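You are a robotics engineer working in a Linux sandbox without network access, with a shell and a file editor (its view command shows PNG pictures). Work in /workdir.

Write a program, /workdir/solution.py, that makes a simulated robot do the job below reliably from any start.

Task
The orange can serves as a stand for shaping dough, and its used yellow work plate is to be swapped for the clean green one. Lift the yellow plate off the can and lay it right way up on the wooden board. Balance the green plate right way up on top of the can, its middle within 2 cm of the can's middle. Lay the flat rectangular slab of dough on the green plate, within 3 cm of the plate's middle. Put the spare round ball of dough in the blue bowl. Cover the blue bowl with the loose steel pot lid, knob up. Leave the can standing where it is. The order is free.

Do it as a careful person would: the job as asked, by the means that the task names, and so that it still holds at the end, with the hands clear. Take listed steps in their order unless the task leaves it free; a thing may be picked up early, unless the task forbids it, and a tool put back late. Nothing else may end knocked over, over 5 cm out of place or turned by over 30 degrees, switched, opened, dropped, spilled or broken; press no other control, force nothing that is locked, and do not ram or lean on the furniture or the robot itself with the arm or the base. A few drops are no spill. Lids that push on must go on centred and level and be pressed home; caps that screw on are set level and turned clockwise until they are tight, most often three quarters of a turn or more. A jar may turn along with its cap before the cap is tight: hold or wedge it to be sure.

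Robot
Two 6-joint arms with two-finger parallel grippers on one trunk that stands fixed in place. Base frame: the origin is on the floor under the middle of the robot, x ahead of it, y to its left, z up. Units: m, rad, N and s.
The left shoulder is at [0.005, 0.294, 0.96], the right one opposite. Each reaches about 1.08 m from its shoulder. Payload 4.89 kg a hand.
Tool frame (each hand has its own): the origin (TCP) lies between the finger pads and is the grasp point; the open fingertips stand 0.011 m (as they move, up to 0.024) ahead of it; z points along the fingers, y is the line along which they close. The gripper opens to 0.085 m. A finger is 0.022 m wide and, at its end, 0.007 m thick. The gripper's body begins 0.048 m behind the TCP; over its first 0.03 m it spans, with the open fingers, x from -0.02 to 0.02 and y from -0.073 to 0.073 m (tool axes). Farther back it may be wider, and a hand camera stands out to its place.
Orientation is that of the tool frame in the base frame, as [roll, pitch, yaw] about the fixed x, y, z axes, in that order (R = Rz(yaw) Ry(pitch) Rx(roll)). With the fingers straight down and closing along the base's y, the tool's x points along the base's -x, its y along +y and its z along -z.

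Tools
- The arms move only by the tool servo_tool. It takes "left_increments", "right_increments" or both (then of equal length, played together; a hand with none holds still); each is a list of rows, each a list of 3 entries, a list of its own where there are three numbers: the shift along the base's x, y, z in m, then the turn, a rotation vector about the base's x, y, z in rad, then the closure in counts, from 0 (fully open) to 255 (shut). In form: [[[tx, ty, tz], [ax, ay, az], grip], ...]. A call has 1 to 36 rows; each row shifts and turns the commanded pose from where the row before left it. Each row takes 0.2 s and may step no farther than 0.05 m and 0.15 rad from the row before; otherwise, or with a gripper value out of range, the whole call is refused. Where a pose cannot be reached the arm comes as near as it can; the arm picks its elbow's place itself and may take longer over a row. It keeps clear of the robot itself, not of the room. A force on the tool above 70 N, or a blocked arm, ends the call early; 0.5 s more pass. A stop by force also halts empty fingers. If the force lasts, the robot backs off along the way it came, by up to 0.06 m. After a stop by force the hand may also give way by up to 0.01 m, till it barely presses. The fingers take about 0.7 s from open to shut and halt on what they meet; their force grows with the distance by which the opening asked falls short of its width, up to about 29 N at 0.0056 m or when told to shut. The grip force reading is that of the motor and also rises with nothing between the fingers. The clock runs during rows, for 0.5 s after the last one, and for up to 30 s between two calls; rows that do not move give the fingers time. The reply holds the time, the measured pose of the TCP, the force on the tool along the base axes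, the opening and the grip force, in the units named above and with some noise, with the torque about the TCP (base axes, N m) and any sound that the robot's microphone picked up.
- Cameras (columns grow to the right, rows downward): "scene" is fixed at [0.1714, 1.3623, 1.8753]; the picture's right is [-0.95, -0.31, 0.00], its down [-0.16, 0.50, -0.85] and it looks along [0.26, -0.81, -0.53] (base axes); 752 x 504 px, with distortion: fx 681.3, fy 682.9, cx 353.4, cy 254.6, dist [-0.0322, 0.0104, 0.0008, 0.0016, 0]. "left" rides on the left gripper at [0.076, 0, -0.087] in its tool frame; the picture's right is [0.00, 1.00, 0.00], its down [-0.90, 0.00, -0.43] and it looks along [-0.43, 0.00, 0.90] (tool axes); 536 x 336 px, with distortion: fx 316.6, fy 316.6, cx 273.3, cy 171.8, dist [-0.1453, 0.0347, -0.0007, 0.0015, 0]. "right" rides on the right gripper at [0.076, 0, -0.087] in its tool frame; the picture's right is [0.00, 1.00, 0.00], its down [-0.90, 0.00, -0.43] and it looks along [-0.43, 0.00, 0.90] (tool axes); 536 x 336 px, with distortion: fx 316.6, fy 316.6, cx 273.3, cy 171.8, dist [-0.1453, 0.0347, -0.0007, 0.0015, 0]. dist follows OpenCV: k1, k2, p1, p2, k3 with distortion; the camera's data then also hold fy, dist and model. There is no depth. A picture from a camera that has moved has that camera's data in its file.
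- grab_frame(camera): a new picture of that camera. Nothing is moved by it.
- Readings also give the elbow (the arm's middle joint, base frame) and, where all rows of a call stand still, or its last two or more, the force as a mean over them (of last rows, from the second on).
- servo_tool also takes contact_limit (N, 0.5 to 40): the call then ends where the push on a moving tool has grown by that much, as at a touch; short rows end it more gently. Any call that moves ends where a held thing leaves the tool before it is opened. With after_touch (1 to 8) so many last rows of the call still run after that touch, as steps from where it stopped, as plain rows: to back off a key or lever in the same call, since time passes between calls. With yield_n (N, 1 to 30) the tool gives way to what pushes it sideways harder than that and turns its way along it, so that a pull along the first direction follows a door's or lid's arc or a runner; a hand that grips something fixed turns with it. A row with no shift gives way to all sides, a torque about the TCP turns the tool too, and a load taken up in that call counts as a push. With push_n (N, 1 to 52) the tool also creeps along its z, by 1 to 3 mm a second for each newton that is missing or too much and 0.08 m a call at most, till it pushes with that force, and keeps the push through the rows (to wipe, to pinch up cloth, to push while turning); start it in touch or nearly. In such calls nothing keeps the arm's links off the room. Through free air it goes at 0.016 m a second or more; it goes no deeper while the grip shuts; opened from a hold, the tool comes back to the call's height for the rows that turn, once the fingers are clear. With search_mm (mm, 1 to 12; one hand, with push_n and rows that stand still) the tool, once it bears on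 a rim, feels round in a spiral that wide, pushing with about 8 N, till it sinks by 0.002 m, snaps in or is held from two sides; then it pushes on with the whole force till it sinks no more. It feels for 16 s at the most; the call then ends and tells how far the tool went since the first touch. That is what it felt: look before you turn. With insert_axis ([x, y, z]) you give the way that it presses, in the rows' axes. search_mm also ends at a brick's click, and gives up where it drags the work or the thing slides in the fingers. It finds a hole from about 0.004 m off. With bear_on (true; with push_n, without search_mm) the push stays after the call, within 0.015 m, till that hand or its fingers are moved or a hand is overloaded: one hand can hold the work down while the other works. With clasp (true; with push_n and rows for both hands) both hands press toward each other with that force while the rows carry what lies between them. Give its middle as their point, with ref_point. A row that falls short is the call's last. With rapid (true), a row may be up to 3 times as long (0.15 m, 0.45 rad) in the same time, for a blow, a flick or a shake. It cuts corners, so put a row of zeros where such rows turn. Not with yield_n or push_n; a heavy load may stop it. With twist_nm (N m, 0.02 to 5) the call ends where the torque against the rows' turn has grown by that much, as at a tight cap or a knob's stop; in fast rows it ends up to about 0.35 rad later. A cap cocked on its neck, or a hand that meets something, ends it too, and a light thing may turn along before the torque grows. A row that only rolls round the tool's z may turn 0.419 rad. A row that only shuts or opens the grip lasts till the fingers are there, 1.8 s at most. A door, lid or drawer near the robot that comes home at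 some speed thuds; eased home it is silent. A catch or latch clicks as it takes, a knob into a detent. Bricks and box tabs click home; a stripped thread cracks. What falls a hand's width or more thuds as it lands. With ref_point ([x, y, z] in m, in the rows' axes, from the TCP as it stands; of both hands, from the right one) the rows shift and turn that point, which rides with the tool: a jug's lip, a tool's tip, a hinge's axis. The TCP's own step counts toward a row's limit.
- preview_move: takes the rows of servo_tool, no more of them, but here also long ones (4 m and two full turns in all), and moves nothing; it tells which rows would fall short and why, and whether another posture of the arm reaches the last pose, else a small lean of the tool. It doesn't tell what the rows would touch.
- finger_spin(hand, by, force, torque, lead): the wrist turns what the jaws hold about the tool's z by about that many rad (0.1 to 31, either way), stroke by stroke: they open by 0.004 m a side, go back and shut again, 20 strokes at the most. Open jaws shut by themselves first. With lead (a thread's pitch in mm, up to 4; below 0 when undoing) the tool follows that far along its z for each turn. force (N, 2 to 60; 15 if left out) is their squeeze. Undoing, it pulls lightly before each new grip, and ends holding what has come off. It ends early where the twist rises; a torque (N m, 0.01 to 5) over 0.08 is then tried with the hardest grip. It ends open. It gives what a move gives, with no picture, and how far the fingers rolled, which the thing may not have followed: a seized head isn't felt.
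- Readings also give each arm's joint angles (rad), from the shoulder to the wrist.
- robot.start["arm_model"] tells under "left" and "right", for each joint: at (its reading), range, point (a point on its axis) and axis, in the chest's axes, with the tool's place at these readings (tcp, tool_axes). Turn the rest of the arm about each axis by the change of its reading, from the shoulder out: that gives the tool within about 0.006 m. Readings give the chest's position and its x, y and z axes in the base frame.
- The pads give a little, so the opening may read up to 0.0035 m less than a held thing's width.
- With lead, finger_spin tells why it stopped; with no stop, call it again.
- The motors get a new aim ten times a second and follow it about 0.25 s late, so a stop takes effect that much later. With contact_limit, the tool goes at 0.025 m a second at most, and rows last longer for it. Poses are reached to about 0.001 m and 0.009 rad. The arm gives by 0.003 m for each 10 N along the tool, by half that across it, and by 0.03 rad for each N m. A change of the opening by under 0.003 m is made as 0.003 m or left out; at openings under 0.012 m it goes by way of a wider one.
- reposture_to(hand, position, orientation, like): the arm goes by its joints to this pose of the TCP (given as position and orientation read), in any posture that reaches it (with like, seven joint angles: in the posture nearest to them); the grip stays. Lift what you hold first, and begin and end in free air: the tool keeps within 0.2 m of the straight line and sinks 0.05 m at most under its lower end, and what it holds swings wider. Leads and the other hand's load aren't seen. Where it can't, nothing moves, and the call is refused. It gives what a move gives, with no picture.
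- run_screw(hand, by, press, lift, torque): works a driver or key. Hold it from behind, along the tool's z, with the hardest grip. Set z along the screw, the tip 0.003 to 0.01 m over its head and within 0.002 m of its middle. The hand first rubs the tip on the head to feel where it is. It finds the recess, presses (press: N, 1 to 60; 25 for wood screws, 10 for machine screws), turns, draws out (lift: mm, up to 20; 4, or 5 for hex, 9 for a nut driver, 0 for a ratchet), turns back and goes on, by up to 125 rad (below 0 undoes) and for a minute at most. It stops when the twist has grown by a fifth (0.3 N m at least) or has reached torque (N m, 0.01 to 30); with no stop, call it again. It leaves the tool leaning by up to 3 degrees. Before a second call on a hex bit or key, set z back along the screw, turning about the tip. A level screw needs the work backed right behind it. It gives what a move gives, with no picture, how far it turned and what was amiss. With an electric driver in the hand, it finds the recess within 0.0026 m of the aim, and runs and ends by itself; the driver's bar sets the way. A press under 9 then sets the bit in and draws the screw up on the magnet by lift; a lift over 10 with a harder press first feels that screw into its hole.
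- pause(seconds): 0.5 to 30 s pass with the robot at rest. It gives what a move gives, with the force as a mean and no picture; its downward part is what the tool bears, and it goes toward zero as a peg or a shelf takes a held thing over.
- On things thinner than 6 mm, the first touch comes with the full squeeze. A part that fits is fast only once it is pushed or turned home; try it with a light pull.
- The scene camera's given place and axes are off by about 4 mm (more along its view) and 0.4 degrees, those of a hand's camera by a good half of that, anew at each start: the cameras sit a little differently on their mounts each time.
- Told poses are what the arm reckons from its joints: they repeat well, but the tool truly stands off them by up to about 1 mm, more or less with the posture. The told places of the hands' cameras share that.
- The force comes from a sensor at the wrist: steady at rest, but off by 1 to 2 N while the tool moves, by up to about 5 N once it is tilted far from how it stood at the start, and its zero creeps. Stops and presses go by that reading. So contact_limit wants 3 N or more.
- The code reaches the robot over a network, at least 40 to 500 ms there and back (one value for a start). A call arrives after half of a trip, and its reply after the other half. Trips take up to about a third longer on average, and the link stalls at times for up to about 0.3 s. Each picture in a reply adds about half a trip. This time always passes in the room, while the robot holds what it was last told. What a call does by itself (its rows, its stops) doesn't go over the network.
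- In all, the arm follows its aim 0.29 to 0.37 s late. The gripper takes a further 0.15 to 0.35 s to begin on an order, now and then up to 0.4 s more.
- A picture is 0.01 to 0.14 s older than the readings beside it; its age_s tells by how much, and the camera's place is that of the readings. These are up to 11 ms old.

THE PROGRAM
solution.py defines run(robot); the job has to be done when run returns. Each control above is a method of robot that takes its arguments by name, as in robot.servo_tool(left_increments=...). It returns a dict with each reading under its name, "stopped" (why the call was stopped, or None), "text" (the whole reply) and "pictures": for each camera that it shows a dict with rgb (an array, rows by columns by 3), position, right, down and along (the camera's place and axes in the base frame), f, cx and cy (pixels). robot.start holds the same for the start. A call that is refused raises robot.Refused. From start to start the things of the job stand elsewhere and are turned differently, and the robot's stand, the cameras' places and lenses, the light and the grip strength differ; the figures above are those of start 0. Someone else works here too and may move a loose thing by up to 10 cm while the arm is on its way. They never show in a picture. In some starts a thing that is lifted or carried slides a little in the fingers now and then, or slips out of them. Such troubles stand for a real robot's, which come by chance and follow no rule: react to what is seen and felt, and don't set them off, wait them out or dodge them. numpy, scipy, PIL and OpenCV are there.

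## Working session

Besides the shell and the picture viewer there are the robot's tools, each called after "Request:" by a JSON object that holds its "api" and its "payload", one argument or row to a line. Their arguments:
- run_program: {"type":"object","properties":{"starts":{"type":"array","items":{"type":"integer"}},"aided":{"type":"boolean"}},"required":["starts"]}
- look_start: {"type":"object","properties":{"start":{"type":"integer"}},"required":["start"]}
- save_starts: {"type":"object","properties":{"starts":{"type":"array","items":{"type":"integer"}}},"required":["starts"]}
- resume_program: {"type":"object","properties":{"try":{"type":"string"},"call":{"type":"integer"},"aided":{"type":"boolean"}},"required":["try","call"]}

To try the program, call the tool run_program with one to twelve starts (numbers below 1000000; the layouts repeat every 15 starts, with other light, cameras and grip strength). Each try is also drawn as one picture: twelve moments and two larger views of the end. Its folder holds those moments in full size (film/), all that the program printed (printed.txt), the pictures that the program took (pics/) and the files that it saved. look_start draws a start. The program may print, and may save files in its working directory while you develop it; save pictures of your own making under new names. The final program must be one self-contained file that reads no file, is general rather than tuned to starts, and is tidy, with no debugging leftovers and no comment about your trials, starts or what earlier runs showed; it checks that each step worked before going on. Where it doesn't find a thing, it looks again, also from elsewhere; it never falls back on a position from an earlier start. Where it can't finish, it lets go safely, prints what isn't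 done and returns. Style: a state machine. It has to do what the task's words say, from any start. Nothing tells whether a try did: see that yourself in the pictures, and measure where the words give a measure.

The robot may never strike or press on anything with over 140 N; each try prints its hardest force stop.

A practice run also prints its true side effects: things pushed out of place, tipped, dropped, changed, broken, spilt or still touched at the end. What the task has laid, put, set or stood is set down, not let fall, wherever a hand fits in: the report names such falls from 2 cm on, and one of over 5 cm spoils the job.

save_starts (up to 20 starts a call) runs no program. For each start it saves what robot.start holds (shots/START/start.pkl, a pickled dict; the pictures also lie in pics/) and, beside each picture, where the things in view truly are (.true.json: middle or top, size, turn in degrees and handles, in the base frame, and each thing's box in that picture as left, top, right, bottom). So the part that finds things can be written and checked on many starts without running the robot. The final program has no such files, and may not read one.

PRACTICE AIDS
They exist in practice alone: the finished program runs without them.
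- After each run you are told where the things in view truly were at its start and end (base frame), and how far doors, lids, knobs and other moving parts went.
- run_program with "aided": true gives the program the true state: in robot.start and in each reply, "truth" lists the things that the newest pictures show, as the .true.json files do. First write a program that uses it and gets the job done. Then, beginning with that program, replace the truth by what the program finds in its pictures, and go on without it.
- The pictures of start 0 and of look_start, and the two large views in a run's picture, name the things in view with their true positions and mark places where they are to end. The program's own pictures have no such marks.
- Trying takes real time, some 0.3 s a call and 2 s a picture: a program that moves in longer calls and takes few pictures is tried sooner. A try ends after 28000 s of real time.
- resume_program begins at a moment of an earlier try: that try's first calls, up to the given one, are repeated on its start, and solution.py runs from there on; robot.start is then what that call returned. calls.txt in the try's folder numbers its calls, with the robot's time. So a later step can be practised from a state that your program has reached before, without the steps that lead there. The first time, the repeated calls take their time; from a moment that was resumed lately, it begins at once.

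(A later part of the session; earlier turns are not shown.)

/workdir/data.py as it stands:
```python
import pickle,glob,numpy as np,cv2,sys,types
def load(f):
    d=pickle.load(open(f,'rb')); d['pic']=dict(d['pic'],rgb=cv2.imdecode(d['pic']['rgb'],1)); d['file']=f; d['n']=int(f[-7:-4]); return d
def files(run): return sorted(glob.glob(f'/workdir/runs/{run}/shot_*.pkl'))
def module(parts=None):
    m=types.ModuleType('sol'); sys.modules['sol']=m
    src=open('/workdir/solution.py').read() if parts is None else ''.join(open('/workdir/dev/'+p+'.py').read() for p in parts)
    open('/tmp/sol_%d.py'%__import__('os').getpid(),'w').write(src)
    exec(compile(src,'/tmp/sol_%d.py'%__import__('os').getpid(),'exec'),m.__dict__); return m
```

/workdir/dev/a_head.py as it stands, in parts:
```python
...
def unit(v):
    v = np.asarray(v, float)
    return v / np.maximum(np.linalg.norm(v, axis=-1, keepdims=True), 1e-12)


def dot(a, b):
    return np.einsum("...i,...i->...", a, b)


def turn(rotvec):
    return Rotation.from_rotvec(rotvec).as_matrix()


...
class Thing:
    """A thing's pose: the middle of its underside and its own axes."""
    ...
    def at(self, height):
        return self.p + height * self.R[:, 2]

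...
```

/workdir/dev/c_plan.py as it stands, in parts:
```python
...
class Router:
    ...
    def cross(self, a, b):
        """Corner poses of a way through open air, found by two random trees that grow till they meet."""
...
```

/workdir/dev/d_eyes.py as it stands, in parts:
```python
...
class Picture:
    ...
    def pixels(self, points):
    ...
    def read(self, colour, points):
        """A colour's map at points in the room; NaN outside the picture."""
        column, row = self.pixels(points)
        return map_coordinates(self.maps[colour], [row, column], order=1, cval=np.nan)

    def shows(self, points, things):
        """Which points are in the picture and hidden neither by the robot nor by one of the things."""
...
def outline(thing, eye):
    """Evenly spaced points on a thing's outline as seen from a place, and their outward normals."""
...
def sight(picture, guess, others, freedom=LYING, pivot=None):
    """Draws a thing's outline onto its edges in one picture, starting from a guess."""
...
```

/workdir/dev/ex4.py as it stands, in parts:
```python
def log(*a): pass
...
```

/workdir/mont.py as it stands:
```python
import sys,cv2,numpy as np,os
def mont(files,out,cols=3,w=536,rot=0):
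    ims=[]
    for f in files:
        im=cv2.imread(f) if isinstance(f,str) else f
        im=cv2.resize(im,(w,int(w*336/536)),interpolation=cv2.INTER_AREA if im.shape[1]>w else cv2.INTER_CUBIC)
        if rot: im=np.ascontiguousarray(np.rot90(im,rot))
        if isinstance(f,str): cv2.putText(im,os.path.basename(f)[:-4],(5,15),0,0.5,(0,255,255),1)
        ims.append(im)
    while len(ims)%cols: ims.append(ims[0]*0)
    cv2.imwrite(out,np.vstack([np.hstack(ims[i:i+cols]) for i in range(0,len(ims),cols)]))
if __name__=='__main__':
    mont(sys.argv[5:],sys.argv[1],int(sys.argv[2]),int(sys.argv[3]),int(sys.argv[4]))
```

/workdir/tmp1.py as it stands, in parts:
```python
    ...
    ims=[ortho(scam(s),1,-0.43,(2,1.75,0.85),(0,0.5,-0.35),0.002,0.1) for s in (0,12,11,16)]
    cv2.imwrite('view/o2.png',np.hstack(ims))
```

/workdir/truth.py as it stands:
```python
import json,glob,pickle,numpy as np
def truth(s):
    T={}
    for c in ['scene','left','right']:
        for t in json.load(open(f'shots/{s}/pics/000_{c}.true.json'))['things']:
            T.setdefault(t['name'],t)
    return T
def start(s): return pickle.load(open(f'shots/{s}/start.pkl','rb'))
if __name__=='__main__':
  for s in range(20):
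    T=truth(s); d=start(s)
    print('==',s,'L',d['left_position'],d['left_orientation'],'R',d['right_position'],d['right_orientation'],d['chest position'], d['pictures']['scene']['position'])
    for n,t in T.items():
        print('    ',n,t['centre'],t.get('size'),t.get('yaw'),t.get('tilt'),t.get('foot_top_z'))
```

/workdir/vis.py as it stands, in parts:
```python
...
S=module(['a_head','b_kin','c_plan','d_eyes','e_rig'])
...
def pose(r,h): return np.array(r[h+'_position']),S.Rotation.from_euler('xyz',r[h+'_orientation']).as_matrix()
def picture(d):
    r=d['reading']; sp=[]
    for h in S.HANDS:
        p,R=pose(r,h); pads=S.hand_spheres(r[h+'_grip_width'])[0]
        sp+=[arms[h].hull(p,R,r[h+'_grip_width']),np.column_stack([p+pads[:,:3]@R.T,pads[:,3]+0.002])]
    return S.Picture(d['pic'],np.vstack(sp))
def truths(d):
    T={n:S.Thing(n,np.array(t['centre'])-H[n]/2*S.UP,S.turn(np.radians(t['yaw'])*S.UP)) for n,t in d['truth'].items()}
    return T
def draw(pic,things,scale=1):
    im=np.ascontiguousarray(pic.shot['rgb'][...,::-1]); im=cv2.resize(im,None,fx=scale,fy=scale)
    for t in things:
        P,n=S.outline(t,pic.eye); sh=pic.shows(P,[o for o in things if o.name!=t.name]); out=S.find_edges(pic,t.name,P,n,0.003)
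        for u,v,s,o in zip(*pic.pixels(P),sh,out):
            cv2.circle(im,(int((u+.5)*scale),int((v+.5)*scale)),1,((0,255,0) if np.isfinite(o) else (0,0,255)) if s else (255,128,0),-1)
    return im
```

```bash
cd /workdir; cat > ov.py <<'E'
import sys
from vis import *
from mont import mont
ims=[]
for a in sys.argv[2:]:
    s,n=a.split('/')
    f=f'runs/007_start{s}/shot_{n}.pkl' if '_' not in s else f'runs/{s}/shot_{n}.pkl'
    d=load(f); pic=picture(d); T=truths(d)
    if d['held']:
        h,nm,p,R=d['held']; tp,tR=pose(d['reading'],h); T[nm]=S.Thing(nm,tp+tR@p,tR@R)
    im=draw(pic,list(T.values()),1.25); cv2.putText(im,a+' '+d['cam'],(5,15),0,0.5,(0,255,255),1); ims.append(im)
mont(ims,sys.argv[1],2,670)
E
python3 ov.py view/o1.png 11/008 5/009 12/017 6/018 10/045 14/053
```

```text
(no output)
```

View /workdir/view/o1.png

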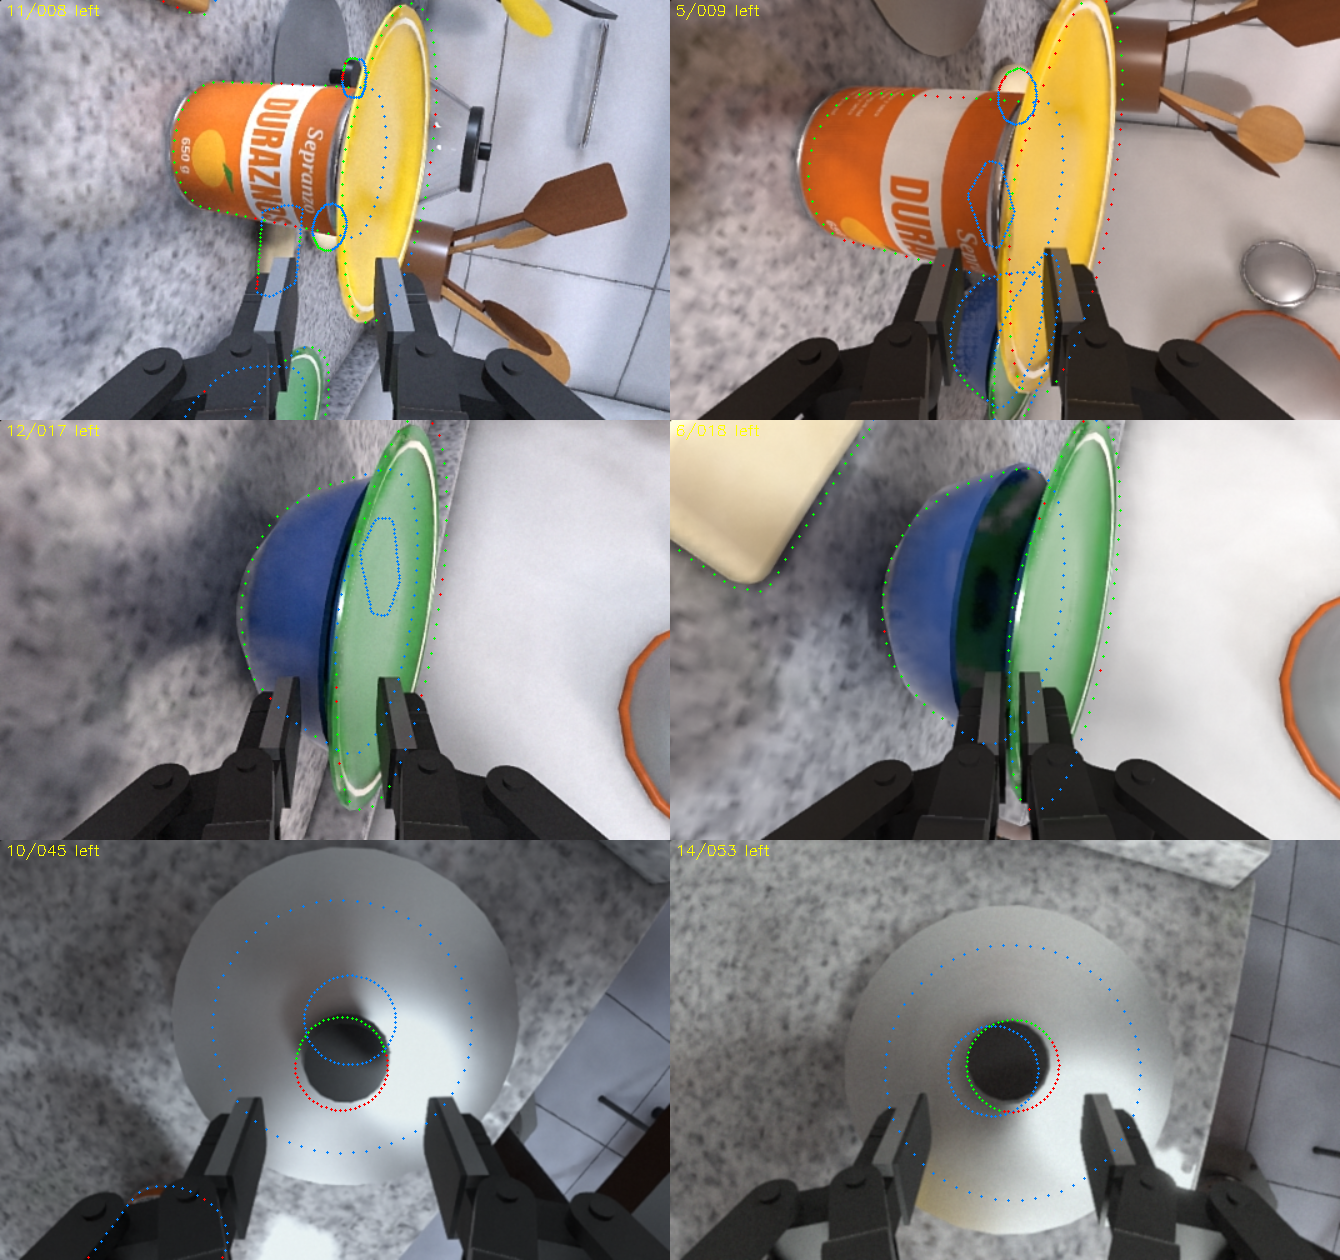

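View /workdir/start0/pics/000_scene.png

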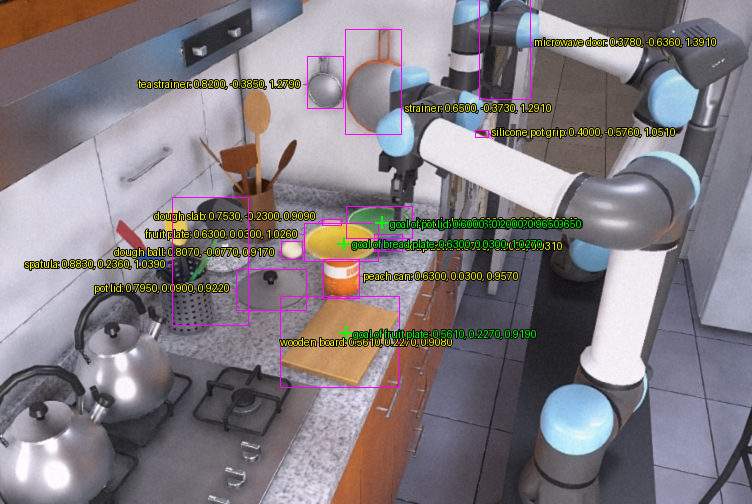

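```bash
cd /workdir; cat > ba1.py <<'E'
from vis import *
out=[]
fs=sorted(glob.glob('runs/007_*/shot_*.pkl'))[int(sys.argv[1])::2]
FREE=np.array([0.006,0.006,0.006,0.001,0.001,0.02])
for f in fs:
    d=load(f)
    pic=picture(d); T=truths(d); held=d['held'] and d['held'][1]
    if held:
        h,nm,p,R=d['held']; tp,tR=pose(d['reading'],h); T[nm]=S.Thing(nm,tp+tR@p,tR@R)
    for n,t in T.items():
        if n==held or (d['truth'][n]['at']!=d['n'] and d['n']>3) or (d['truth'][n]['tilt']>1 and n!='ball'): continue
        s=S.sight(pic,t,[o for o in T.values() if o.name!=n],FREE)
        if s.confirms:
            pts=t.p+s.touching@t.R.T
            out.append(dict(run=f.split('/')[1],n=d['n'],cam=d['cam'],name=n,pts=pts,normals=s.normals,miss=S.dot(s.normals,pts)-s.offsets,eye=pic.eye,axes=pic.axes,touch=s.touching,f=d['pic']['f']))
pickle.dump(out,open('/tmp/ba%s.pkl'%sys.argv[1],'wb'))
E
(time python3 ba1.py 0) 2>&1 | grep real & python3 ba1.py 1; wait
cat > ba2.py <<'E'
import pickle,numpy as np
D=sum([pickle.load(open('/tmp/ba%d.pkl'%k,'rb')) for k in (0,1)],[])
names=sorted({d['name'] for d in D}); cams=sorted({(d['run'],d['cam']) for d in D})
N=6*len(cams)+2*len(names)
rows=[];b=[];sg=[];tag=[]
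for d in D:
    J=np.zeros((len(d['miss']),N)); c=6*cams.index((d['run'],d['cam'])); r=d['pts']-d['eye']; dist=np.linalg.norm(r,axis=1)
    J[:,c:c+3]=d['normals']@d['axes'].T; J[:,c+3:c+6]=np.cross(r,d['normals'])@d['axes'].T
    k=6*len(cams)+2*names.index(d['name']); J[:,k]=1; J[:,k+1]=dist/d['f']*1e3*1e-0
    rows.append(J);b.append(d['miss']);sg.append(0.0003+0.7*dist/d['f']); tag+= [names.index(d['name'])]*len(dist)
J=np.vstack(rows);b=np.concatenate(b);sg=np.concatenate(sg);tag=np.array(tag)
x=np.zeros(N); pri=np.array([0.004]*3+[0.008]*3); P=np.diag(np.concatenate([np.tile(pri,len(cams)),np.full(2*len(names),0.01)])**-2)
for it in range(12):
    r=b-J@x; w=1/sg**2/(1+(r/(sg*max(1.5,6-it)))**2)/10
    x=np.linalg.solve((J.T*w)@J+P,(J.T*w)@b)
r=b-J@x
for i,c in enumerate(cams): print(c[0][9:],c[1],(x[6*i:6*i+3]*1e3).round(1),np.degrees(x[6*i+3:6*i+6]).round(2),sum(1 for d in D if (d['run'],d['cam'])==c))
for i,n in enumerate(names):
    k=6*len(cams)+2*i; m=tag==i
    print(n,'model too big by mm %.2f + px %.2f'%(x[k]*1e3,x[k+1]*1e3),'resid mm',np.percentile(np.abs(r[m])*1e3,[50,90]).round(2),'before',np.percentile(np.abs(b[m])*1e3,[50,90]).round(2))
pickle.dump({c:x[6*i:6*i+6] for i,c in enumerate(cams)},open('/tmp/cams.pkl','wb'))
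E
python3 ba2.py
```

```text
real	0m29.177s
10 left [-1.6  0.6  3.6] [-0.25  0.1   0.1 ] 73
10 right [ 1.3 -0.1  3. ] [ 0.1  -0.12  0.23] 76
10 scene [1.  0.2 2.9] [-0.08 -0.09  0.07] 20
11 left [ 2.5 -1.2 -1.8] [-0.41  0.09  0.03] 86
11 right [ 1.7 -0.3 -3.6] [-0.51  0.09  0.08] 84
11 scene [-3.8 -4.4  7.3] [-0.18 -0.35 -0.03] 30
12 left [ 0.9 -0.5 -3.7] [-0.03  0.23 -0.26] 75
12 right [-0.4 -2.7  0.3] [-0.42  0.11 -0.03] 68
12 scene [-1.3 -2.  -0.1] [ 0.09 -0.09  0.14] 20
13 left [-0.2 -1.6 -1.7] [-0.39  0.23  0.16] 55
13 right [-0.7  0.9  0.8] [-0.31 -0.05  0.08] 82
13 scene [-0.8  1.8  3. ] [0.3  0.5  0.28] 14
14 left [ 3.1  1.7 -3.6] [-0.12 -0.19  0.07] 84
14 right [1.  0.9 1.4] [-0.01 -0.13  0.11] 84
14 scene [2.3 2.3 2.5] [ 0.3  -0.03 -0.37] 31
2 left [-2.  -2.5 -1.9] [-0.24  0.2  -0.15] 107
2 right [ 2.3  1.7 -0.2] [-0.09  0.03 -0.18] 105
2 scene [0.5 1.4 8.9] [-0.08 -0.16  0.15] 47
4 left [-1.3 -0.9  1.8] [-0.5  -0.12  0.1 ] 72
4 right [ 1.3 -0.6 -1.6] [ 0.14  0.04 -0.08] 70
4 scene [3.  4.2 3.9] [-0.18 -0.18  0.02] 20
5 left [4.7 2.5 3.1] [-0.13 -0.25  0.18] 88
5 right [-0.6 -0.1 -0.2] [-0.15 -0.04  0.07] 71
5 scene [-0.5  2.9 -3.3] [ 0.13 -0.36  0.33] 18
6 left [ 1.7 -0.3 -2.7] [-0.34 -0.05  0.26] 98
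6 right [-0.4 -2.4 -0.5] [-0.5   0.33  0.38] 74
6 scene [-0.5 -3.   4.2] [0.04 0.09 0.16] 22
7 left [3.9 0.2 3. ] [ 0.1  -0.08  0.06] 99
7 right [ 0.2  1.3 -0.9] [0.22 0.01 0.19] 85
7 scene [ 3.2 -0.4  7.5] [ 0.08 -0.41 -0.05] 36
8 left [-1.1 -0.  -3.8] [-0.19  0.03  0.14] 92
8 right [-3.4  0.1 -0.7] [-0.24  0.33  0.24] 71
8 scene [-0.5  2.5  0.6] [-0.11 -0.24  0.03] 20
9 left [ 0.3  3.3 -3.3] [ 0.   -0.15  0.  ] 97
9 right [ 0.5  1.9 -2.4] [-0.16 -0.   -0.18] 75
9 scene [ 1.7  2.1 -3.8] [ 0.07 -0.09 -0.09] 34
ball model too big by mm -0.03 + px -1.23 resid mm [1.45 3.88] before [2.68 6.95]
board model too big by mm -0.15 + px 1.08 resid mm [0.73 2.11] before [2.53 6.19]
bowl model too big by mm -0.66 + px -0.27 resid mm [1.22 3.95] before [2.05 5.37]
can model too big by mm -0.41 + px 1.33 resid mm [0.85 3.07] before [1.91 5.83]
green model too big by mm -0.10 + px 0.09 resid mm [0.99 2.68] before [2.24 5.58]
lid model too big by mm 1.45 + px 0.09 resid mm [0.95 5.15] before [2.79 7.92]
slab model too big by mm 0.15 + px 0.62 resid mm [1.01 2.69] before [1.91 5.27]
yellow model too big by mm 0.03 + px -0.18 resid mm [1.15 4.1 ] before [2.83 7.56]
```

```bash
cd /workdir; cat > ba3.py <<'E'
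import pickle,numpy as np
D=sum([pickle.load(open('/tmp/ba%d.pkl'%k,'rb')) for k in (0,1)],[])
cams=sorted({(d['run'],d['cam']) for d in D})
bins={'can':[0.02,0.09],'bowl':[0.005,0.02,0.045],'yellow':[0.008],'green':[0.008],'lid':[0.039],'ball':[0.01,0.025],'board':[0.008],'slab':[0.009]}
off={};N=6*len(cams)+2
for n in bins: off[n]=N; N+=2*(len(bins[n])+1)+1
rows=[];b=[];sg=[];tag=[]
for d in D:
    if d['cam']=='scene': continue
    m=len(d['miss']);J=np.zeros((m,N)); c=6*cams.index((d['run'],d['cam'])); r=d['pts']-d['eye']; dist=np.linalg.norm(r,axis=1)
    J[:,c:c+3]=d['normals']@d['axes'].T; J[:,c+3:c+6]=np.cross(r,d['normals'])@d['axes'].T
    J[:,6*len(cams):6*len(cams)+2]=J[:,c+3:c+5]
    n=d['name']; k=off[n]+2*np.digitize(d['touch'][:,2],bins[n])
    J[np.arange(m),k]=np.linalg.norm(d['normals'][:,:2],axis=1); J[np.arange(m),k+1]=d['normals'][:,2]
    J[:,off[n]+2*(len(bins[n])+1)]=dist/d['f']
    rows.append(J);b.append(d['miss']);sg.append(0.0003+0.7*dist/d['f']); tag+= [n]*len(dist)
J=np.vstack(rows);b=np.concatenate(b);sg=np.concatenate(sg);tag=np.array(tag)
x=np.zeros(N); pri=np.array([0.0025]*3+[0.004]*3); sp=np.full(N-6*len(cams),0.005)
for n in bins: sp[off[n]+2*(len(bins[n])+1)-6*len(cams)]=1
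P=np.diag(np.concatenate([np.tile(pri,len(cams)),sp])**-2)
for it in range(12):
    r=b-J@x; w=1/sg**2/(1+(r/(sg*max(1.5,6-it)))**2)/10
    x=np.linalg.solve((J.T*w)@J+P,(J.T*w)@b)
r=b-J@x
print('common rot deg',np.degrees(x[6*len(cams):6*len(cams)+2]).round(2))
X=x[:6*len(cams)].reshape(-1,6)[[c[1]!='scene' for c in cams]]; print('mean',(X.mean(0)*1e3).round(2),'sd',(X.std(0)*1e3).round(2))
for n in bins:
    k=off[n]; m=tag==n; L=len(bins[n])+1
    print(n,'correction (dr,dz) per bin',(-x[k:k+2*L].reshape(-1,2)*1e3).round(1).tolist(),'px',round(-x[k+2*L],2),'resid mm',np.percentile(np.abs(r[m])*1e3,[50,90]).round(2),'rel',np.percentile(np.abs(r[m])/sg[m],[50,90]).round(2))
pickle.dump({c:x[6*i:6*i+6] for i,c in enumerate(cams)},open('/tmp/cams.pkl','wb'))
E
python3 ba3.py
```

```text
common rot deg [-0.13  0.07]
mean [ 0.21 -0.03  0.39 -0.06  0.03  0.24] sd [1.81 1.42 2.24 3.19 2.31 2.71]
can correction (dr,dz) per bin [[0.4, 1.0], [-0.2, -0.0], [0.2, -0.0]] px -0.87 resid mm [0.71 2.87] rel [0.53 2.02]
bowl correction (dr,dz) per bin [[-5.0, 0.4], [0.7, 3.6], [-0.7, 2.6], [0.6, -1.3]] px 1.0 resid mm [0.92 3.32] rel [0.74 2.48]
yellow correction (dr,dz) per bin [[1.5, 1.6], [0.1, -2.2]] px 0.04 resid mm [1.06 3.19] rel [0.73 2.29]
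green correction (dr,dz) per bin [[0.9, -0.1], [0.3, -1.4]] px -0.18 resid mm [0.88 2.53] rel [0.66 1.89]
lid correction (dr,dz) per bin [[-0.8, -1.7], [-1.6, -1.5]] px -0.24 resid mm [0.9  4.76] rel [0.71 3.57]
ball correction (dr,dz) per bin [[0.2, -2.9], [0.3, -2.7], [-0.0, 1.2]] px 0.7 resid mm [1.36 3.35] rel [1.09 3.13]
board correction (dr,dz) per bin [[1.1, 1.4], [0.5, -0.9]] px -1.11 resid mm [0.67 1.97] rel [0.42 1.22]
slab correction (dr,dz) per bin [[-0.0, 1.7], [-0.2, -1.2]] px -0.25 resid mm [0.86 2.44] rel [0.67 1.93]
```

```bash
cd /workdir; python3 - <<'E'
from data import *
from mont import mont
ims=[]
for s,ns in ((5,(1,2,3,4,5)),(11,(1,2,3,4,5)),(14,(4,5))):
    for n in ns:
        d=load(f'runs/007_start{s}/shot_{n:03d}.pkl'); im=np.ascontiguousarray(d['pic']['rgb'][...,::-1]); cv2.putText(im,f"{s}/{n} {d['cam']}",(5,20),0,0.7,(0,255,255),2); ims.append(im)
mont(ims,'view/o2.png',3,500)
E
```

```text
(no output)
```

View /workdir/view/o2.png

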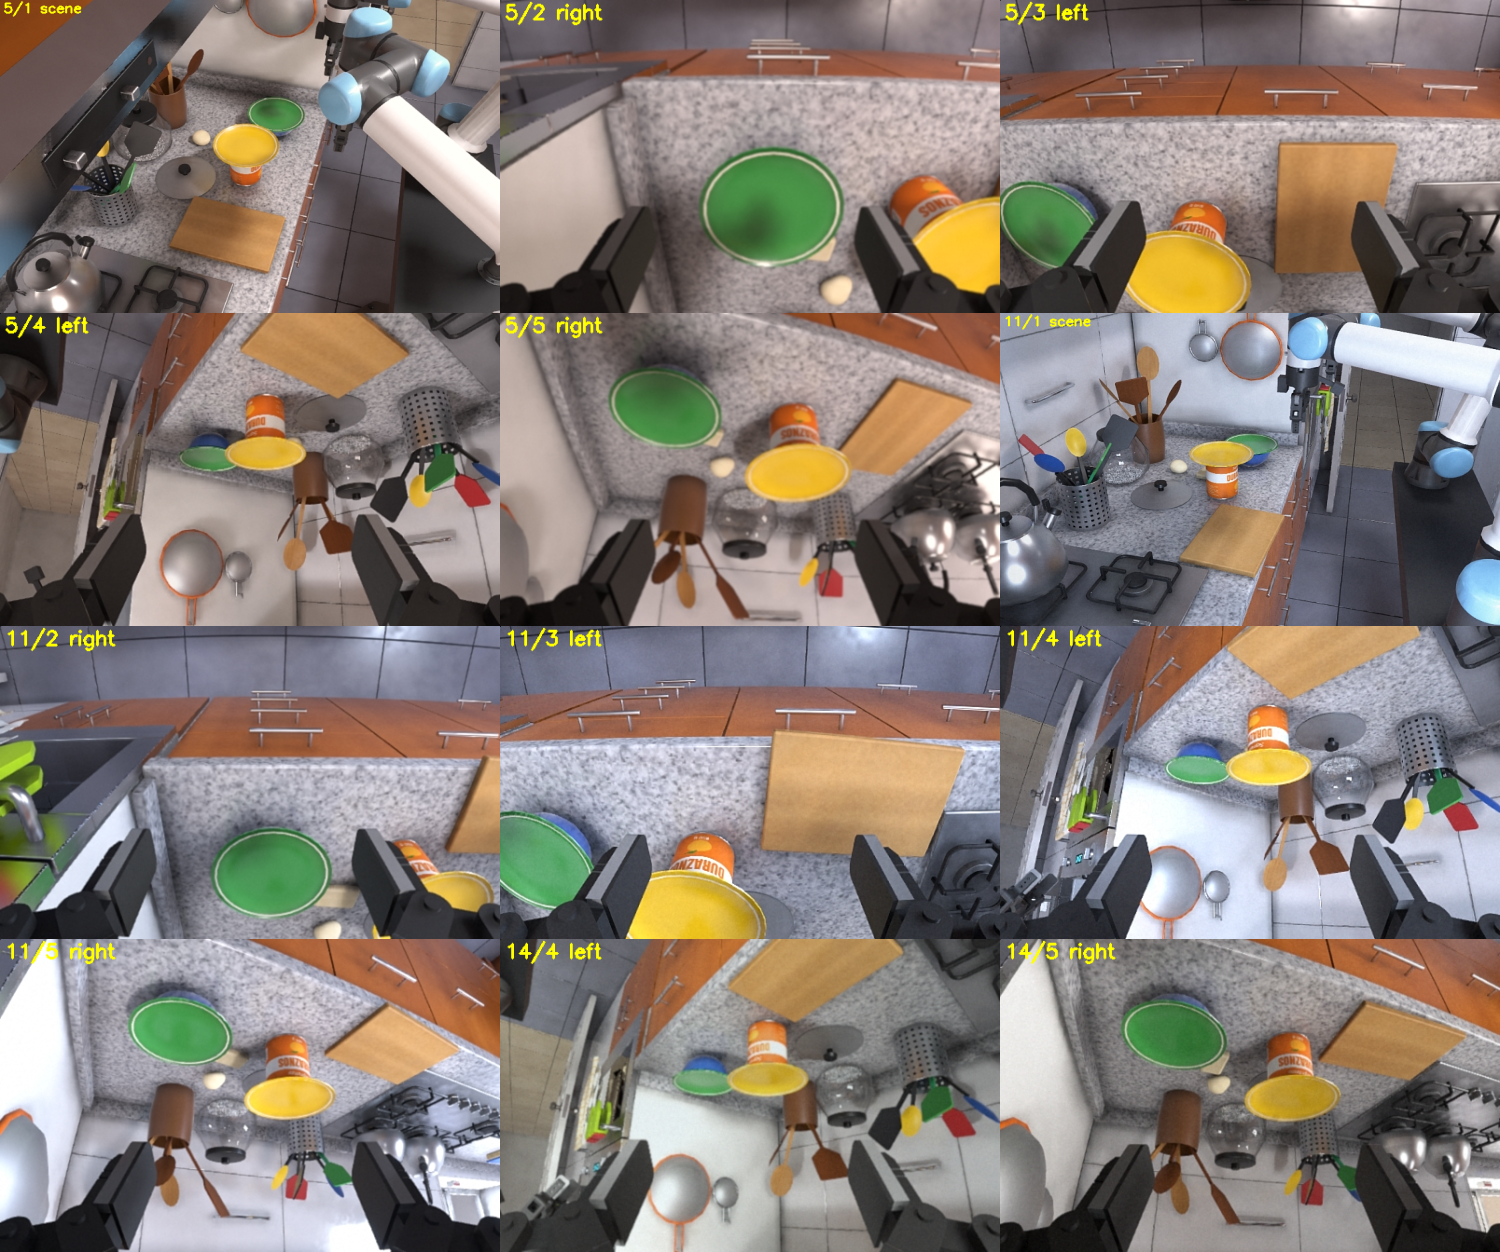

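```bash
cd /workdir; cat > room1.py <<'E'
from vis import *
from truth import truth,start
def best_line(pics,lines,colour):
    # lines (k,n,3)
    score=np.zeros(len(lines))
    for pic in pics:
        along=lines[0,-1]-lines[0,0]
        sight=lines-pic.eye
        normal=S.unit(np.cross(sight,along))*np.linalg.norm(sight,axis=-1,keepdims=True)/pic.shot['f']
        step=sum(pic.read(colour,lines+k*normal)-pic.read(colour,lines-k*normal) for k in (1,2,4))/3
        free=pic.shows(lines.reshape(-1,3),[]).reshape(step.shape)
        score+=np.where(free,np.clip(np.nan_to_num(step),-0.5,0.5),0).mean(1)
    return score
def measure(pics):
    xs=np.arange(0.25,0.75,0.002); ys=np.linspace(-0.25,0.5,40)
    lines=np.stack(np.broadcast_arrays(xs[:,None],ys[None],0.9-TH),-1)
    sf=best_line(pics,lines,'grey')*SG; f=xs[np.argmax(sf)]
    ys=np.arange(-0.75,-0.15,0.002); xs2=f+np.linspace(0.04,0.45,40)
    lines=np.stack(np.broadcast_arrays(xs2[None],ys[:,None],0.95),-1)
    for p in pics: p.maps['log']=np.log(p.maps['light'])
    sw=best_line(pics,lines,'log'); w=ys[np.argmax(sw)]
    return f,w,sf.max(),np.max(sf[np.abs(xs-f)>0.015]),sw.max(),np.max(sw[np.abs(ys-w)>0.015])
TH=0.03;SG=-1
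for s in range(20):
    st=start(s); c=truth(s)['peach can']['centre']
    pics=[picture(dict(pic=p,reading=st)) for p in st['pictures'].values()]
    r=measure(pics); o='%d start df %.1f dw %.1f'%(s,(r[0]-c[0]+0.182)*1e3,(r[1]-c[1]+0.428)*1e3)+str(np.round(r[2:],2))
    if files(f'007_start{s}'):
        r=measure([picture(load(f'runs/007_start{s}/shot_{n:03d}.pkl')) for n in (4,5)]); o+=' rest df %.1f dw %.1f'%((r[0]-c[0]+0.182)*1e3,(r[1]-c[1]+0.428)*1e3)+str(np.round(r[2:],2))
    print(o)
E
python3 room1.py
```

```text
0 start df -32.0 dw -4.0[0.53 0.32 0.57 0.37]
1 start df -30.0 dw -4.0[0.68 0.3  0.23 0.2 ]
2 start df -100.0 dw -6.0[0.47 0.3  0.36 0.31] rest df 58.0 dw -8.0[0.23 0.11 0.47 0.36]
3 start df -120.0 dw 2.0[0.49 0.48 0.42 0.2 ]
4 start df -70.0 dw 38.0[0.46 0.33 0.25 0.24] rest df -58.0 dw -8.0[0.13 0.13 0.39 0.2 ]
5 start df -38.0 dw -8.0[0.42 0.41 0.36 0.24] rest df 46.0 dw -6.0[0.18 0.15 0.37 0.27]
6 start df -154.0 dw -6.0[0.54 0.3  0.47 0.22] rest df 58.0 dw -10.0[0.19 0.14 0.54 0.4 ]
7 start df -54.0 dw -4.0[0.45 0.2  0.57 0.34] rest df 60.0 dw -8.0[0.21 0.14 0.39 0.3 ]
8 start df -100.0 dw 40.0[0.46 0.33 0.3  0.23] rest df 58.0 dw -10.0[0.23 0.11 0.37 0.28]
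9 start df -116.0 dw -2.0[0.49 0.45 0.61 0.33] rest df 54.0 dw -4.0[0.21 0.13 0.52 0.36]
10 start df -36.0 dw -6.0[0.44 0.3  0.3  0.23] rest df -48.0 dw -8.0[0.16 0.14 0.39 0.24]
11 start df -66.0 dw -4.0[0.55 0.28 0.3  0.28] rest df 170.0 dw -8.0[0.13 0.13 0.5  0.36]
12 start df -66.0 dw -4.0[0.55 0.31 0.53 0.41] rest df -74.0 dw -6.0[0.16 0.12 0.4  0.31]
13 start df -72.0 dw -2.0[0.51 0.4  0.5  0.13] rest df 168.0 dw -8.0[0.15 0.13 0.4  0.32]
14 start df -110.0 dw -2.0[0.47 0.36 0.6  0.37] rest df 30.0 dw -6.0[0.29 0.13 0.58 0.36]
15 start df -150.0 dw 40.0[0.38 0.2  0.19 0.17]
16 start df -32.0 dw 40.0[0.77 0.52 0.33 0.29]
17 start df -102.0 dw -2.0[0.49 0.39 0.36 0.25]
18 start df -116.0 dw -4.0[0.49 0.3  0.16 0.14]
19 start df -114.0 dw -6.0[0.44 0.26 0.37 0.24]
```

```bash
cd /workdir; cat > room1.py <<'E'
from vis import *
from truth import truth,start
def best_line(pics,lines,fn):
    score=np.zeros(len(lines))
    for pic in pics:
        sight=lines-pic.eye
        up=S.unit(np.cross(sight,lines[0,-1]-lines[0,0])); up*=np.sign(up[...,2:])*np.linalg.norm(sight,axis=-1,keepdims=True)/pic.shot['f']
        free=pic.shows(lines.reshape(-1,3),[]).reshape(lines.shape[:2])
        score+=np.where(free,np.nan_to_num(fn(pic,lines,up)),0).mean(1)
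    return score
def front(pic,L,up): return sum(pic.read('cup',L-k*up)*(1-pic.read('cup',L+k*up))*pic.read('grey',L+3*k*up) for k in (1,2,4))/3
def wall(pic,L,up): return sum(np.clip(pic.read('log',L+k*up)-pic.read('log',L-k*up),-0.3,0.3) for k in (1,2,4))/0.9*pic.read('smooth',L+7*up)
def measure(pics):
    for p in pics:
        p.maps['log']=l=np.log(p.maps['light'])
        p.maps['cup']=p.maps['can']
        b=cv2.GaussianBlur(l,(0,0),0.8)
        p.maps['smooth']=np.exp(-cv2.morphologyEx(b,cv2.MORPH_GRADIENT,np.ones((5,5)))/0.05)
    xs=np.arange(0.25,0.75,0.002); ys=np.linspace(-0.25,0.5,40)
    lines=np.stack(np.broadcast_arrays(xs[:,None],ys[None],0.9-TH),-1)
    sf=best_line(pics,lines,front); f=xs[np.argmax(sf)]
    ys=np.arange(-0.75,-0.15,0.002); xs2=f+np.linspace(0.04,0.45,40)
    lines=np.stack(np.broadcast_arrays(xs2[None],ys[:,None],0.95),-1)
    sw=best_line(pics,lines,wall); w=ys[np.argmax(sw)]
    return f,w,sf.max(),np.max(sf[np.abs(xs-f)>0.02]),sw.max(),np.max(sw[np.abs(ys-w)>0.02])
TH=0.03
for s in range(20):
    st=start(s); c=truth(s)['peach can']['centre']
    pics=[picture(dict(pic=p,reading=st)) for p in st['pictures'].values()]
    r=measure(pics); o='%d %.2f %.2f start df %.1f dw %.1f'%(s,c[0]-0.182,c[1]-0.428,(r[0]-c[0]+0.182)*1e3,(r[1]-c[1]+0.428)*1e3)+str(np.round(r[2:],2))
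    if files(f'007_start{s}'):
        r=measure([picture(load(f'runs/007_start{s}/shot_{n:03d}.pkl')) for n in (4,5)]); o+=' rest df %.1f dw %.1f'%((r[0]-c[0]+0.182)*1e3,(r[1]-c[1]+0.428)*1e3)+str(np.round(r[2:],2))
    print(o)
E
python3 room1.py
```

```text
0 0.45 -0.40 start df -2.0 dw -10.0[1.28 0.04 0.27 0.2 ]
1 0.50 -0.40 start df 0.0 dw -8.0[0.8  0.09 0.11 0.09]
2 0.55 -0.45 start df -2.0 dw -32.0[1.14 0.06 0.27 0.19] rest df -6.0 dw -20.0[1.29 0.08 0.35 0.25]
3 0.50 -0.45 start df -4.0 dw -16.0[1.27 0.08 0.24 0.16]
4 0.50 -0.50 start df -4.0 dw -46.0[0.66 0.11 0.19 0.17] rest df 0.0 dw -12.0[0.52 0.04 0.46 0.35]
5 0.45 -0.50 start df -6.0 dw -20.0[0.91 0.06 0.2  0.17] rest df -6.0 dw -8.0[0.83 0.06 0.32 0.28]
6 0.55 -0.40 start df -4.0 dw -10.0[2.23 0.12 0.53 0.13] rest df -6.0 dw -18.0[1.37 0.08 0.48 0.24]
7 0.55 -0.45 start df 0.0 dw -8.0[1.15 0.03 0.51 0.12] rest df -4.0 dw -14.0[1.28 0.07 0.3  0.21]
8 0.55 -0.45 start df -4.0 dw -36.0[1.51 0.06 0.18 0.18] rest df -6.0 dw -12.0[1.31 0.05 0.35 0.21]
9 0.50 -0.50 start df -4.0 dw -10.0[1.4  0.05 0.38 0.24] rest df -4.0 dw -18.0[1.1  0.03 0.36 0.3 ]
10 0.45 -0.45 start df -4.0 dw -12.0[0.61 0.04 0.19 0.14] rest df -6.0 dw -10.0[0.84 0.05 0.34 0.26]
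11 0.50 -0.40 start df 0.0 dw -60.0[0.79 0.05 0.17 0.17] rest df -6.0 dw -8.0[0.96 0.05 0.6  0.28]
12 0.40 -0.35 start df -2.0 dw -12.0[1.2  0.05 0.22 0.14] rest df -2.0 dw -8.0[0.63 0.04 0.34 0.3 ]
13 0.50 -0.40 start df -4.0 dw -6.0[1.09 0.06 0.43 0.15] rest df -8.0 dw -12.0[0.93 0.04 0.53 0.36]
14 0.50 -0.45 start df -4.0 dw -8.0[1.4  0.05 0.41 0.16] rest df -6.0 dw -10.0[1.17 0.05 0.45 0.32]
15 0.45 -0.40 start df 0.0 dw -4.0[0.88 0.05 0.15 0.14]
16 0.50 -0.40 start df -2.0 dw -80.0[0.98 0.08 0.23 0.19]
17 0.55 -0.45 start df 0.0 dw -8.0[1.6  0.07 0.23 0.17]
18 0.50 -0.45 start df 0.0 dw 292.0[1.6  0.12 0.13 0.13]
19 0.50 -0.50 start df -2.0 dw -14.0[0.96 0.07 0.3  0.21]
```

```bash
cd /workdir; cat > room2.py <<'E'
from vis import *
from truth import truth,start
rows=[]
for s in (2,4,5,8,11,12):
    c=truth(s)['peach can']['centre']; f,w=c[0]-0.182,c[1]-0.428; row=[]
    for n in (1,2,4,5):
        pic=picture(load(f'runs/007_start{s}/shot_{n:03d}.pkl'))
        ys=w+np.arange(-0.1,0.1,0.001); xs=f+np.arange(-0.05,0.55,0.002)
        L=np.stack(np.broadcast_arrays(xs[None],ys[:,None],0.95),-1)
        u,v=pic.pixels(L); im=cv2.remap(np.ascontiguousarray(pic.shot['rgb'][...,::-1]),u.astype('f'),v.astype('f'),1)
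        im[100,::6]=(0,0,255); row.append(im)
    rows.append(np.hstack(row))
cv2.imwrite('view/o3.png',np.vstack(rows))
E
python3 room2.py
```

```text
(no output)
```

View /workdir/view/o3.png

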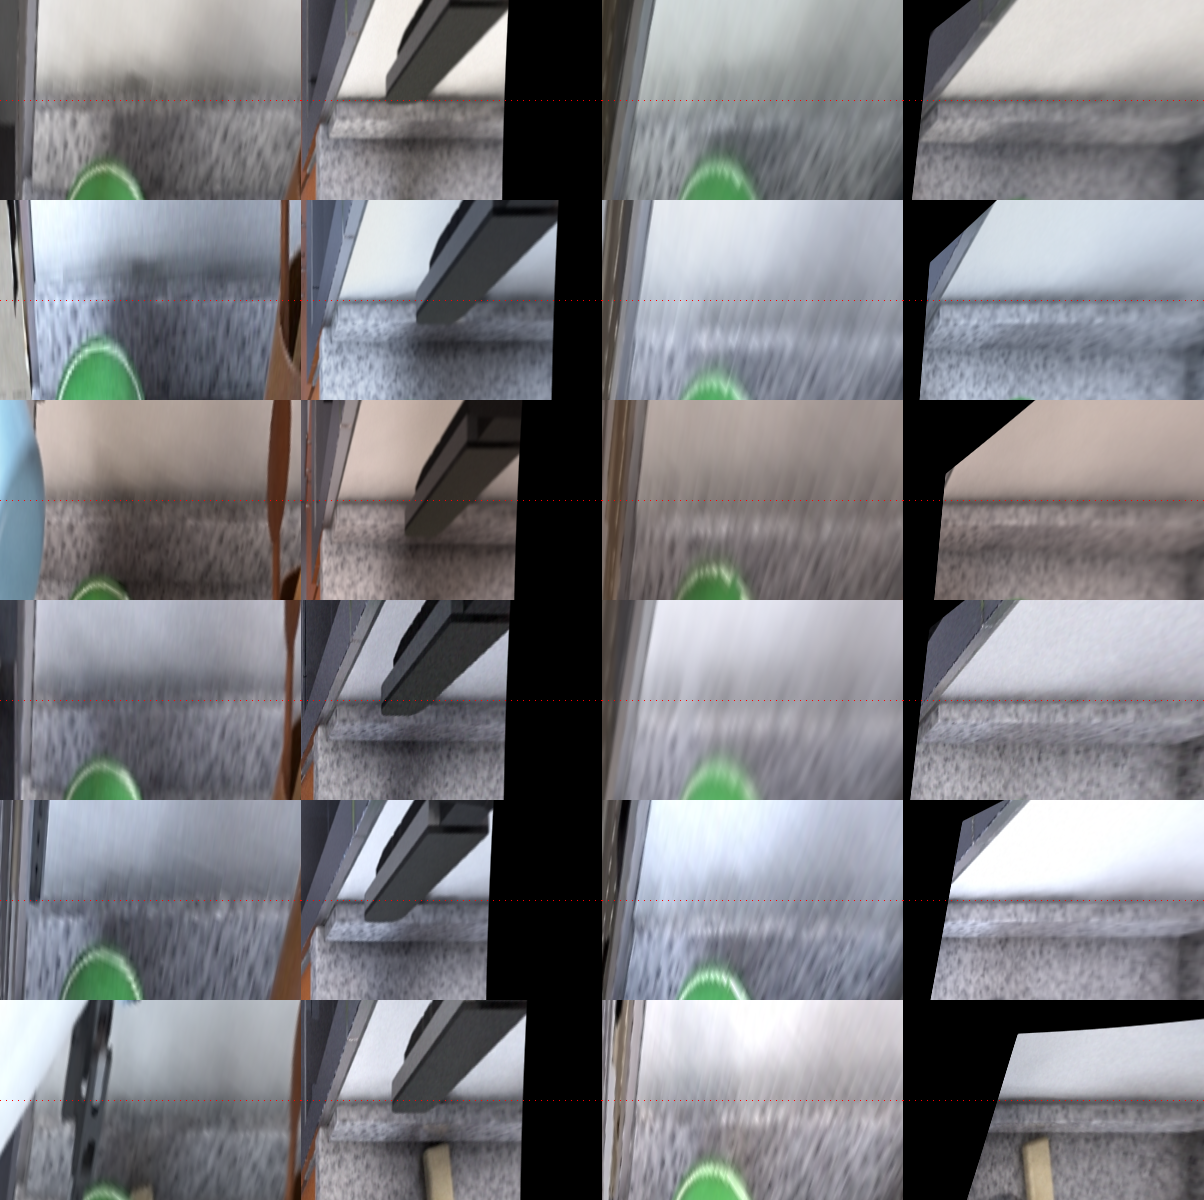

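```bash
cd /workdir; cat > room1.py <<'E'
from vis import *
from truth import truth,start
def measure(pic,f):
    ys=np.arange(-0.75,-0.15,0.002); xs=f+np.arange(0.04,0.4,0.005)
    L=np.stack(np.broadcast_arrays(xs[None],ys[:,None],0.95),-1)
    light=np.log(pic.read('light',L)); light[~pic.shows(L.reshape(-1,3),[]).reshape(light.shape)]=np.nan
    rough=np.abs(np.diff(light,axis=1,append=np.nan))
    # seam at i; wall at i-5, i-10; stone at i+4,i+8
    r=lambda a,k: np.roll(a,-k,0)
    dark=np.clip(r(light,-7)-light,0,0.4)+np.clip(r(light,-3)-light,0,0.2)+np.clip(r(light,4)-light,-0.1,0.1)
    smooth=np.exp(-(r(rough,-7)+r(rough,-11)+r(rough,-15))/0.06)
    stone=np.clip((r(rough,3)+r(rough,6))/0.05,0,1)
    sc=np.nan_to_num(dark*smooth*stone).mean(1); w=ys[np.argmax(sc)]
    return w,sc.max(),np.max(sc[np.abs(ys-w)>0.014])
for s in range(20):
    st=start(s); c=truth(s)['peach can']['centre']; f,w=c[0]-0.182,c[1]-0.428
    r=measure(picture(dict(pic=st['pictures']['right'],reading=st)),f); o='%d %.2f %.2f start dw %.1f'%(s,f,w,(r[0]-w)*1e3)+str(np.round(r[1:],3))
    if files(f'007_start{s}'):
        r=measure(picture(load(f'runs/007_start{s}/shot_005.pkl')),f); o+=' rest dw %.1f'%((r[0]-w)*1e3)+str(np.round(r[1:],3))
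    print(o)
E
python3 room1.py
```

```text
0 0.45 -0.40 start dw 4.0[0.26  0.102]
1 0.50 -0.40 start dw -2.0[0.137 0.055]
2 0.55 -0.45 start dw -2.0[0.154 0.065] rest dw -2.0[0.36  0.153]
3 0.50 -0.45 start dw 10.0[0.134 0.08 ]
4 0.50 -0.50 start dw 0.0[0.206 0.075] rest dw -2.0[0.431 0.065]
5 0.45 -0.50 start dw 0.0[0.153 0.06 ] rest dw 0.0[0.46  0.059]
6 0.55 -0.40 start dw -2.0[0.397 0.102] rest dw -4.0[0.376 0.157]
7 0.55 -0.45 start dw 4.0[0.408 0.109] rest dw 0.0[0.366 0.124]
8 0.55 -0.45 start dw 4.0[0.137 0.061] rest dw 0.0[0.38  0.075]
9 0.50 -0.50 start dw 4.0[0.282 0.106] rest dw 4.0[0.364 0.083]
10 0.45 -0.45 start dw 0.0[0.247 0.063] rest dw -2.0[0.441 0.067]
11 0.50 -0.40 start dw 2.0[0.105 0.042] rest dw 0.0[0.476 0.129]
12 0.40 -0.35 start dw 4.0[0.166 0.066] rest dw 0.0[0.318 0.073]
13 0.50 -0.40 start dw 4.0[0.287 0.069] rest dw 0.0[0.39  0.135]
14 0.50 -0.45 start dw 2.0[0.191 0.065] rest dw 0.0[0.39  0.102]
15 0.45 -0.40 start dw 6.0[0.137 0.066]
16 0.50 -0.40 start dw 0.0[0.198 0.061]
17 0.55 -0.45 start dw 4.0[0.158 0.045]
18 0.50 -0.45 start dw -2.0[0.173 0.04 ]
19 0.50 -0.50 start dw 0.0[0.155 0.082]
```

```bash
cd /workdir; cat > kn.py <<'E'
from vis import *
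import random
cams=pickle.load(open('/tmp/cams.pkl','rb'))
D=sum([pickle.load(open('/tmp/ba%d.pkl'%k,'rb')) for k in (0,1)],[])
fs=sorted(glob.glob('runs/007_*/shot_*.pkl')); random.seed(1); random.shuffle(fs); ims=[]
for f in fs:
    d=load(f)
    if d['truth']['lid']['at']!=d['n'] or (d['held'] and d['held'][1]=='lid'): continue
    pic=picture(d); x=cams[(f.split('/')[1],d['cam'])]; pic.eye=pic.eye+x[:3]@pic.axes; pic.axes=pic.axes@S.turn(x[3:]@pic.axes).T
    T=truths(d); t=T['lid']; P,n=S.outline(t,pic.eye)
    if pic.shows(P,[o for o in T.values() if o.name!='lid']).mean()<0.8: continue
    dist=np.linalg.norm(t.p-pic.eye)
    if dist>0.45 and random.random()<0.7: continue
    u,v=pic.pixels(t.at(0.038)[None]); r=0.04*d['pic']['f']/dist; k=75/r
    M=np.array([[k,0,75-k*u[0]],[0,k,75-k*v[0]]]); im=cv2.warpAffine(np.ascontiguousarray(d['pic']['rgb'][...,::-1]),M,(150,150))
    U,V=pic.pixels(P)
    for a,b in zip(U[::2],V[::2]): im[int(np.clip(round(k*(a-u[0])+75),0,149)),int(np.clip(round(k*(b-v[0])+75),0,149))]=(0,255,0)
    c=t.at(0.04); li=pic.read('light',c+0.6*(P-c)); lo=pic.read('light',P+0.005*n)
    cv2.putText(im,'%.2f/%.2f %.2f/%.2f'%(np.nanmedian(li),np.nanpercentile(li,90),np.nanpercentile(lo,10),np.nanmedian(lo)),(2,12),0,0.4,(0,255,255),1); ims.append(im)
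    if len(ims)==54: break
cv2.imwrite('view/o4.png',np.vstack([np.hstack(ims[i:i+9]) for i in range(0,54,9)]))
E
python3 kn.py
```

```text
(no output)
```

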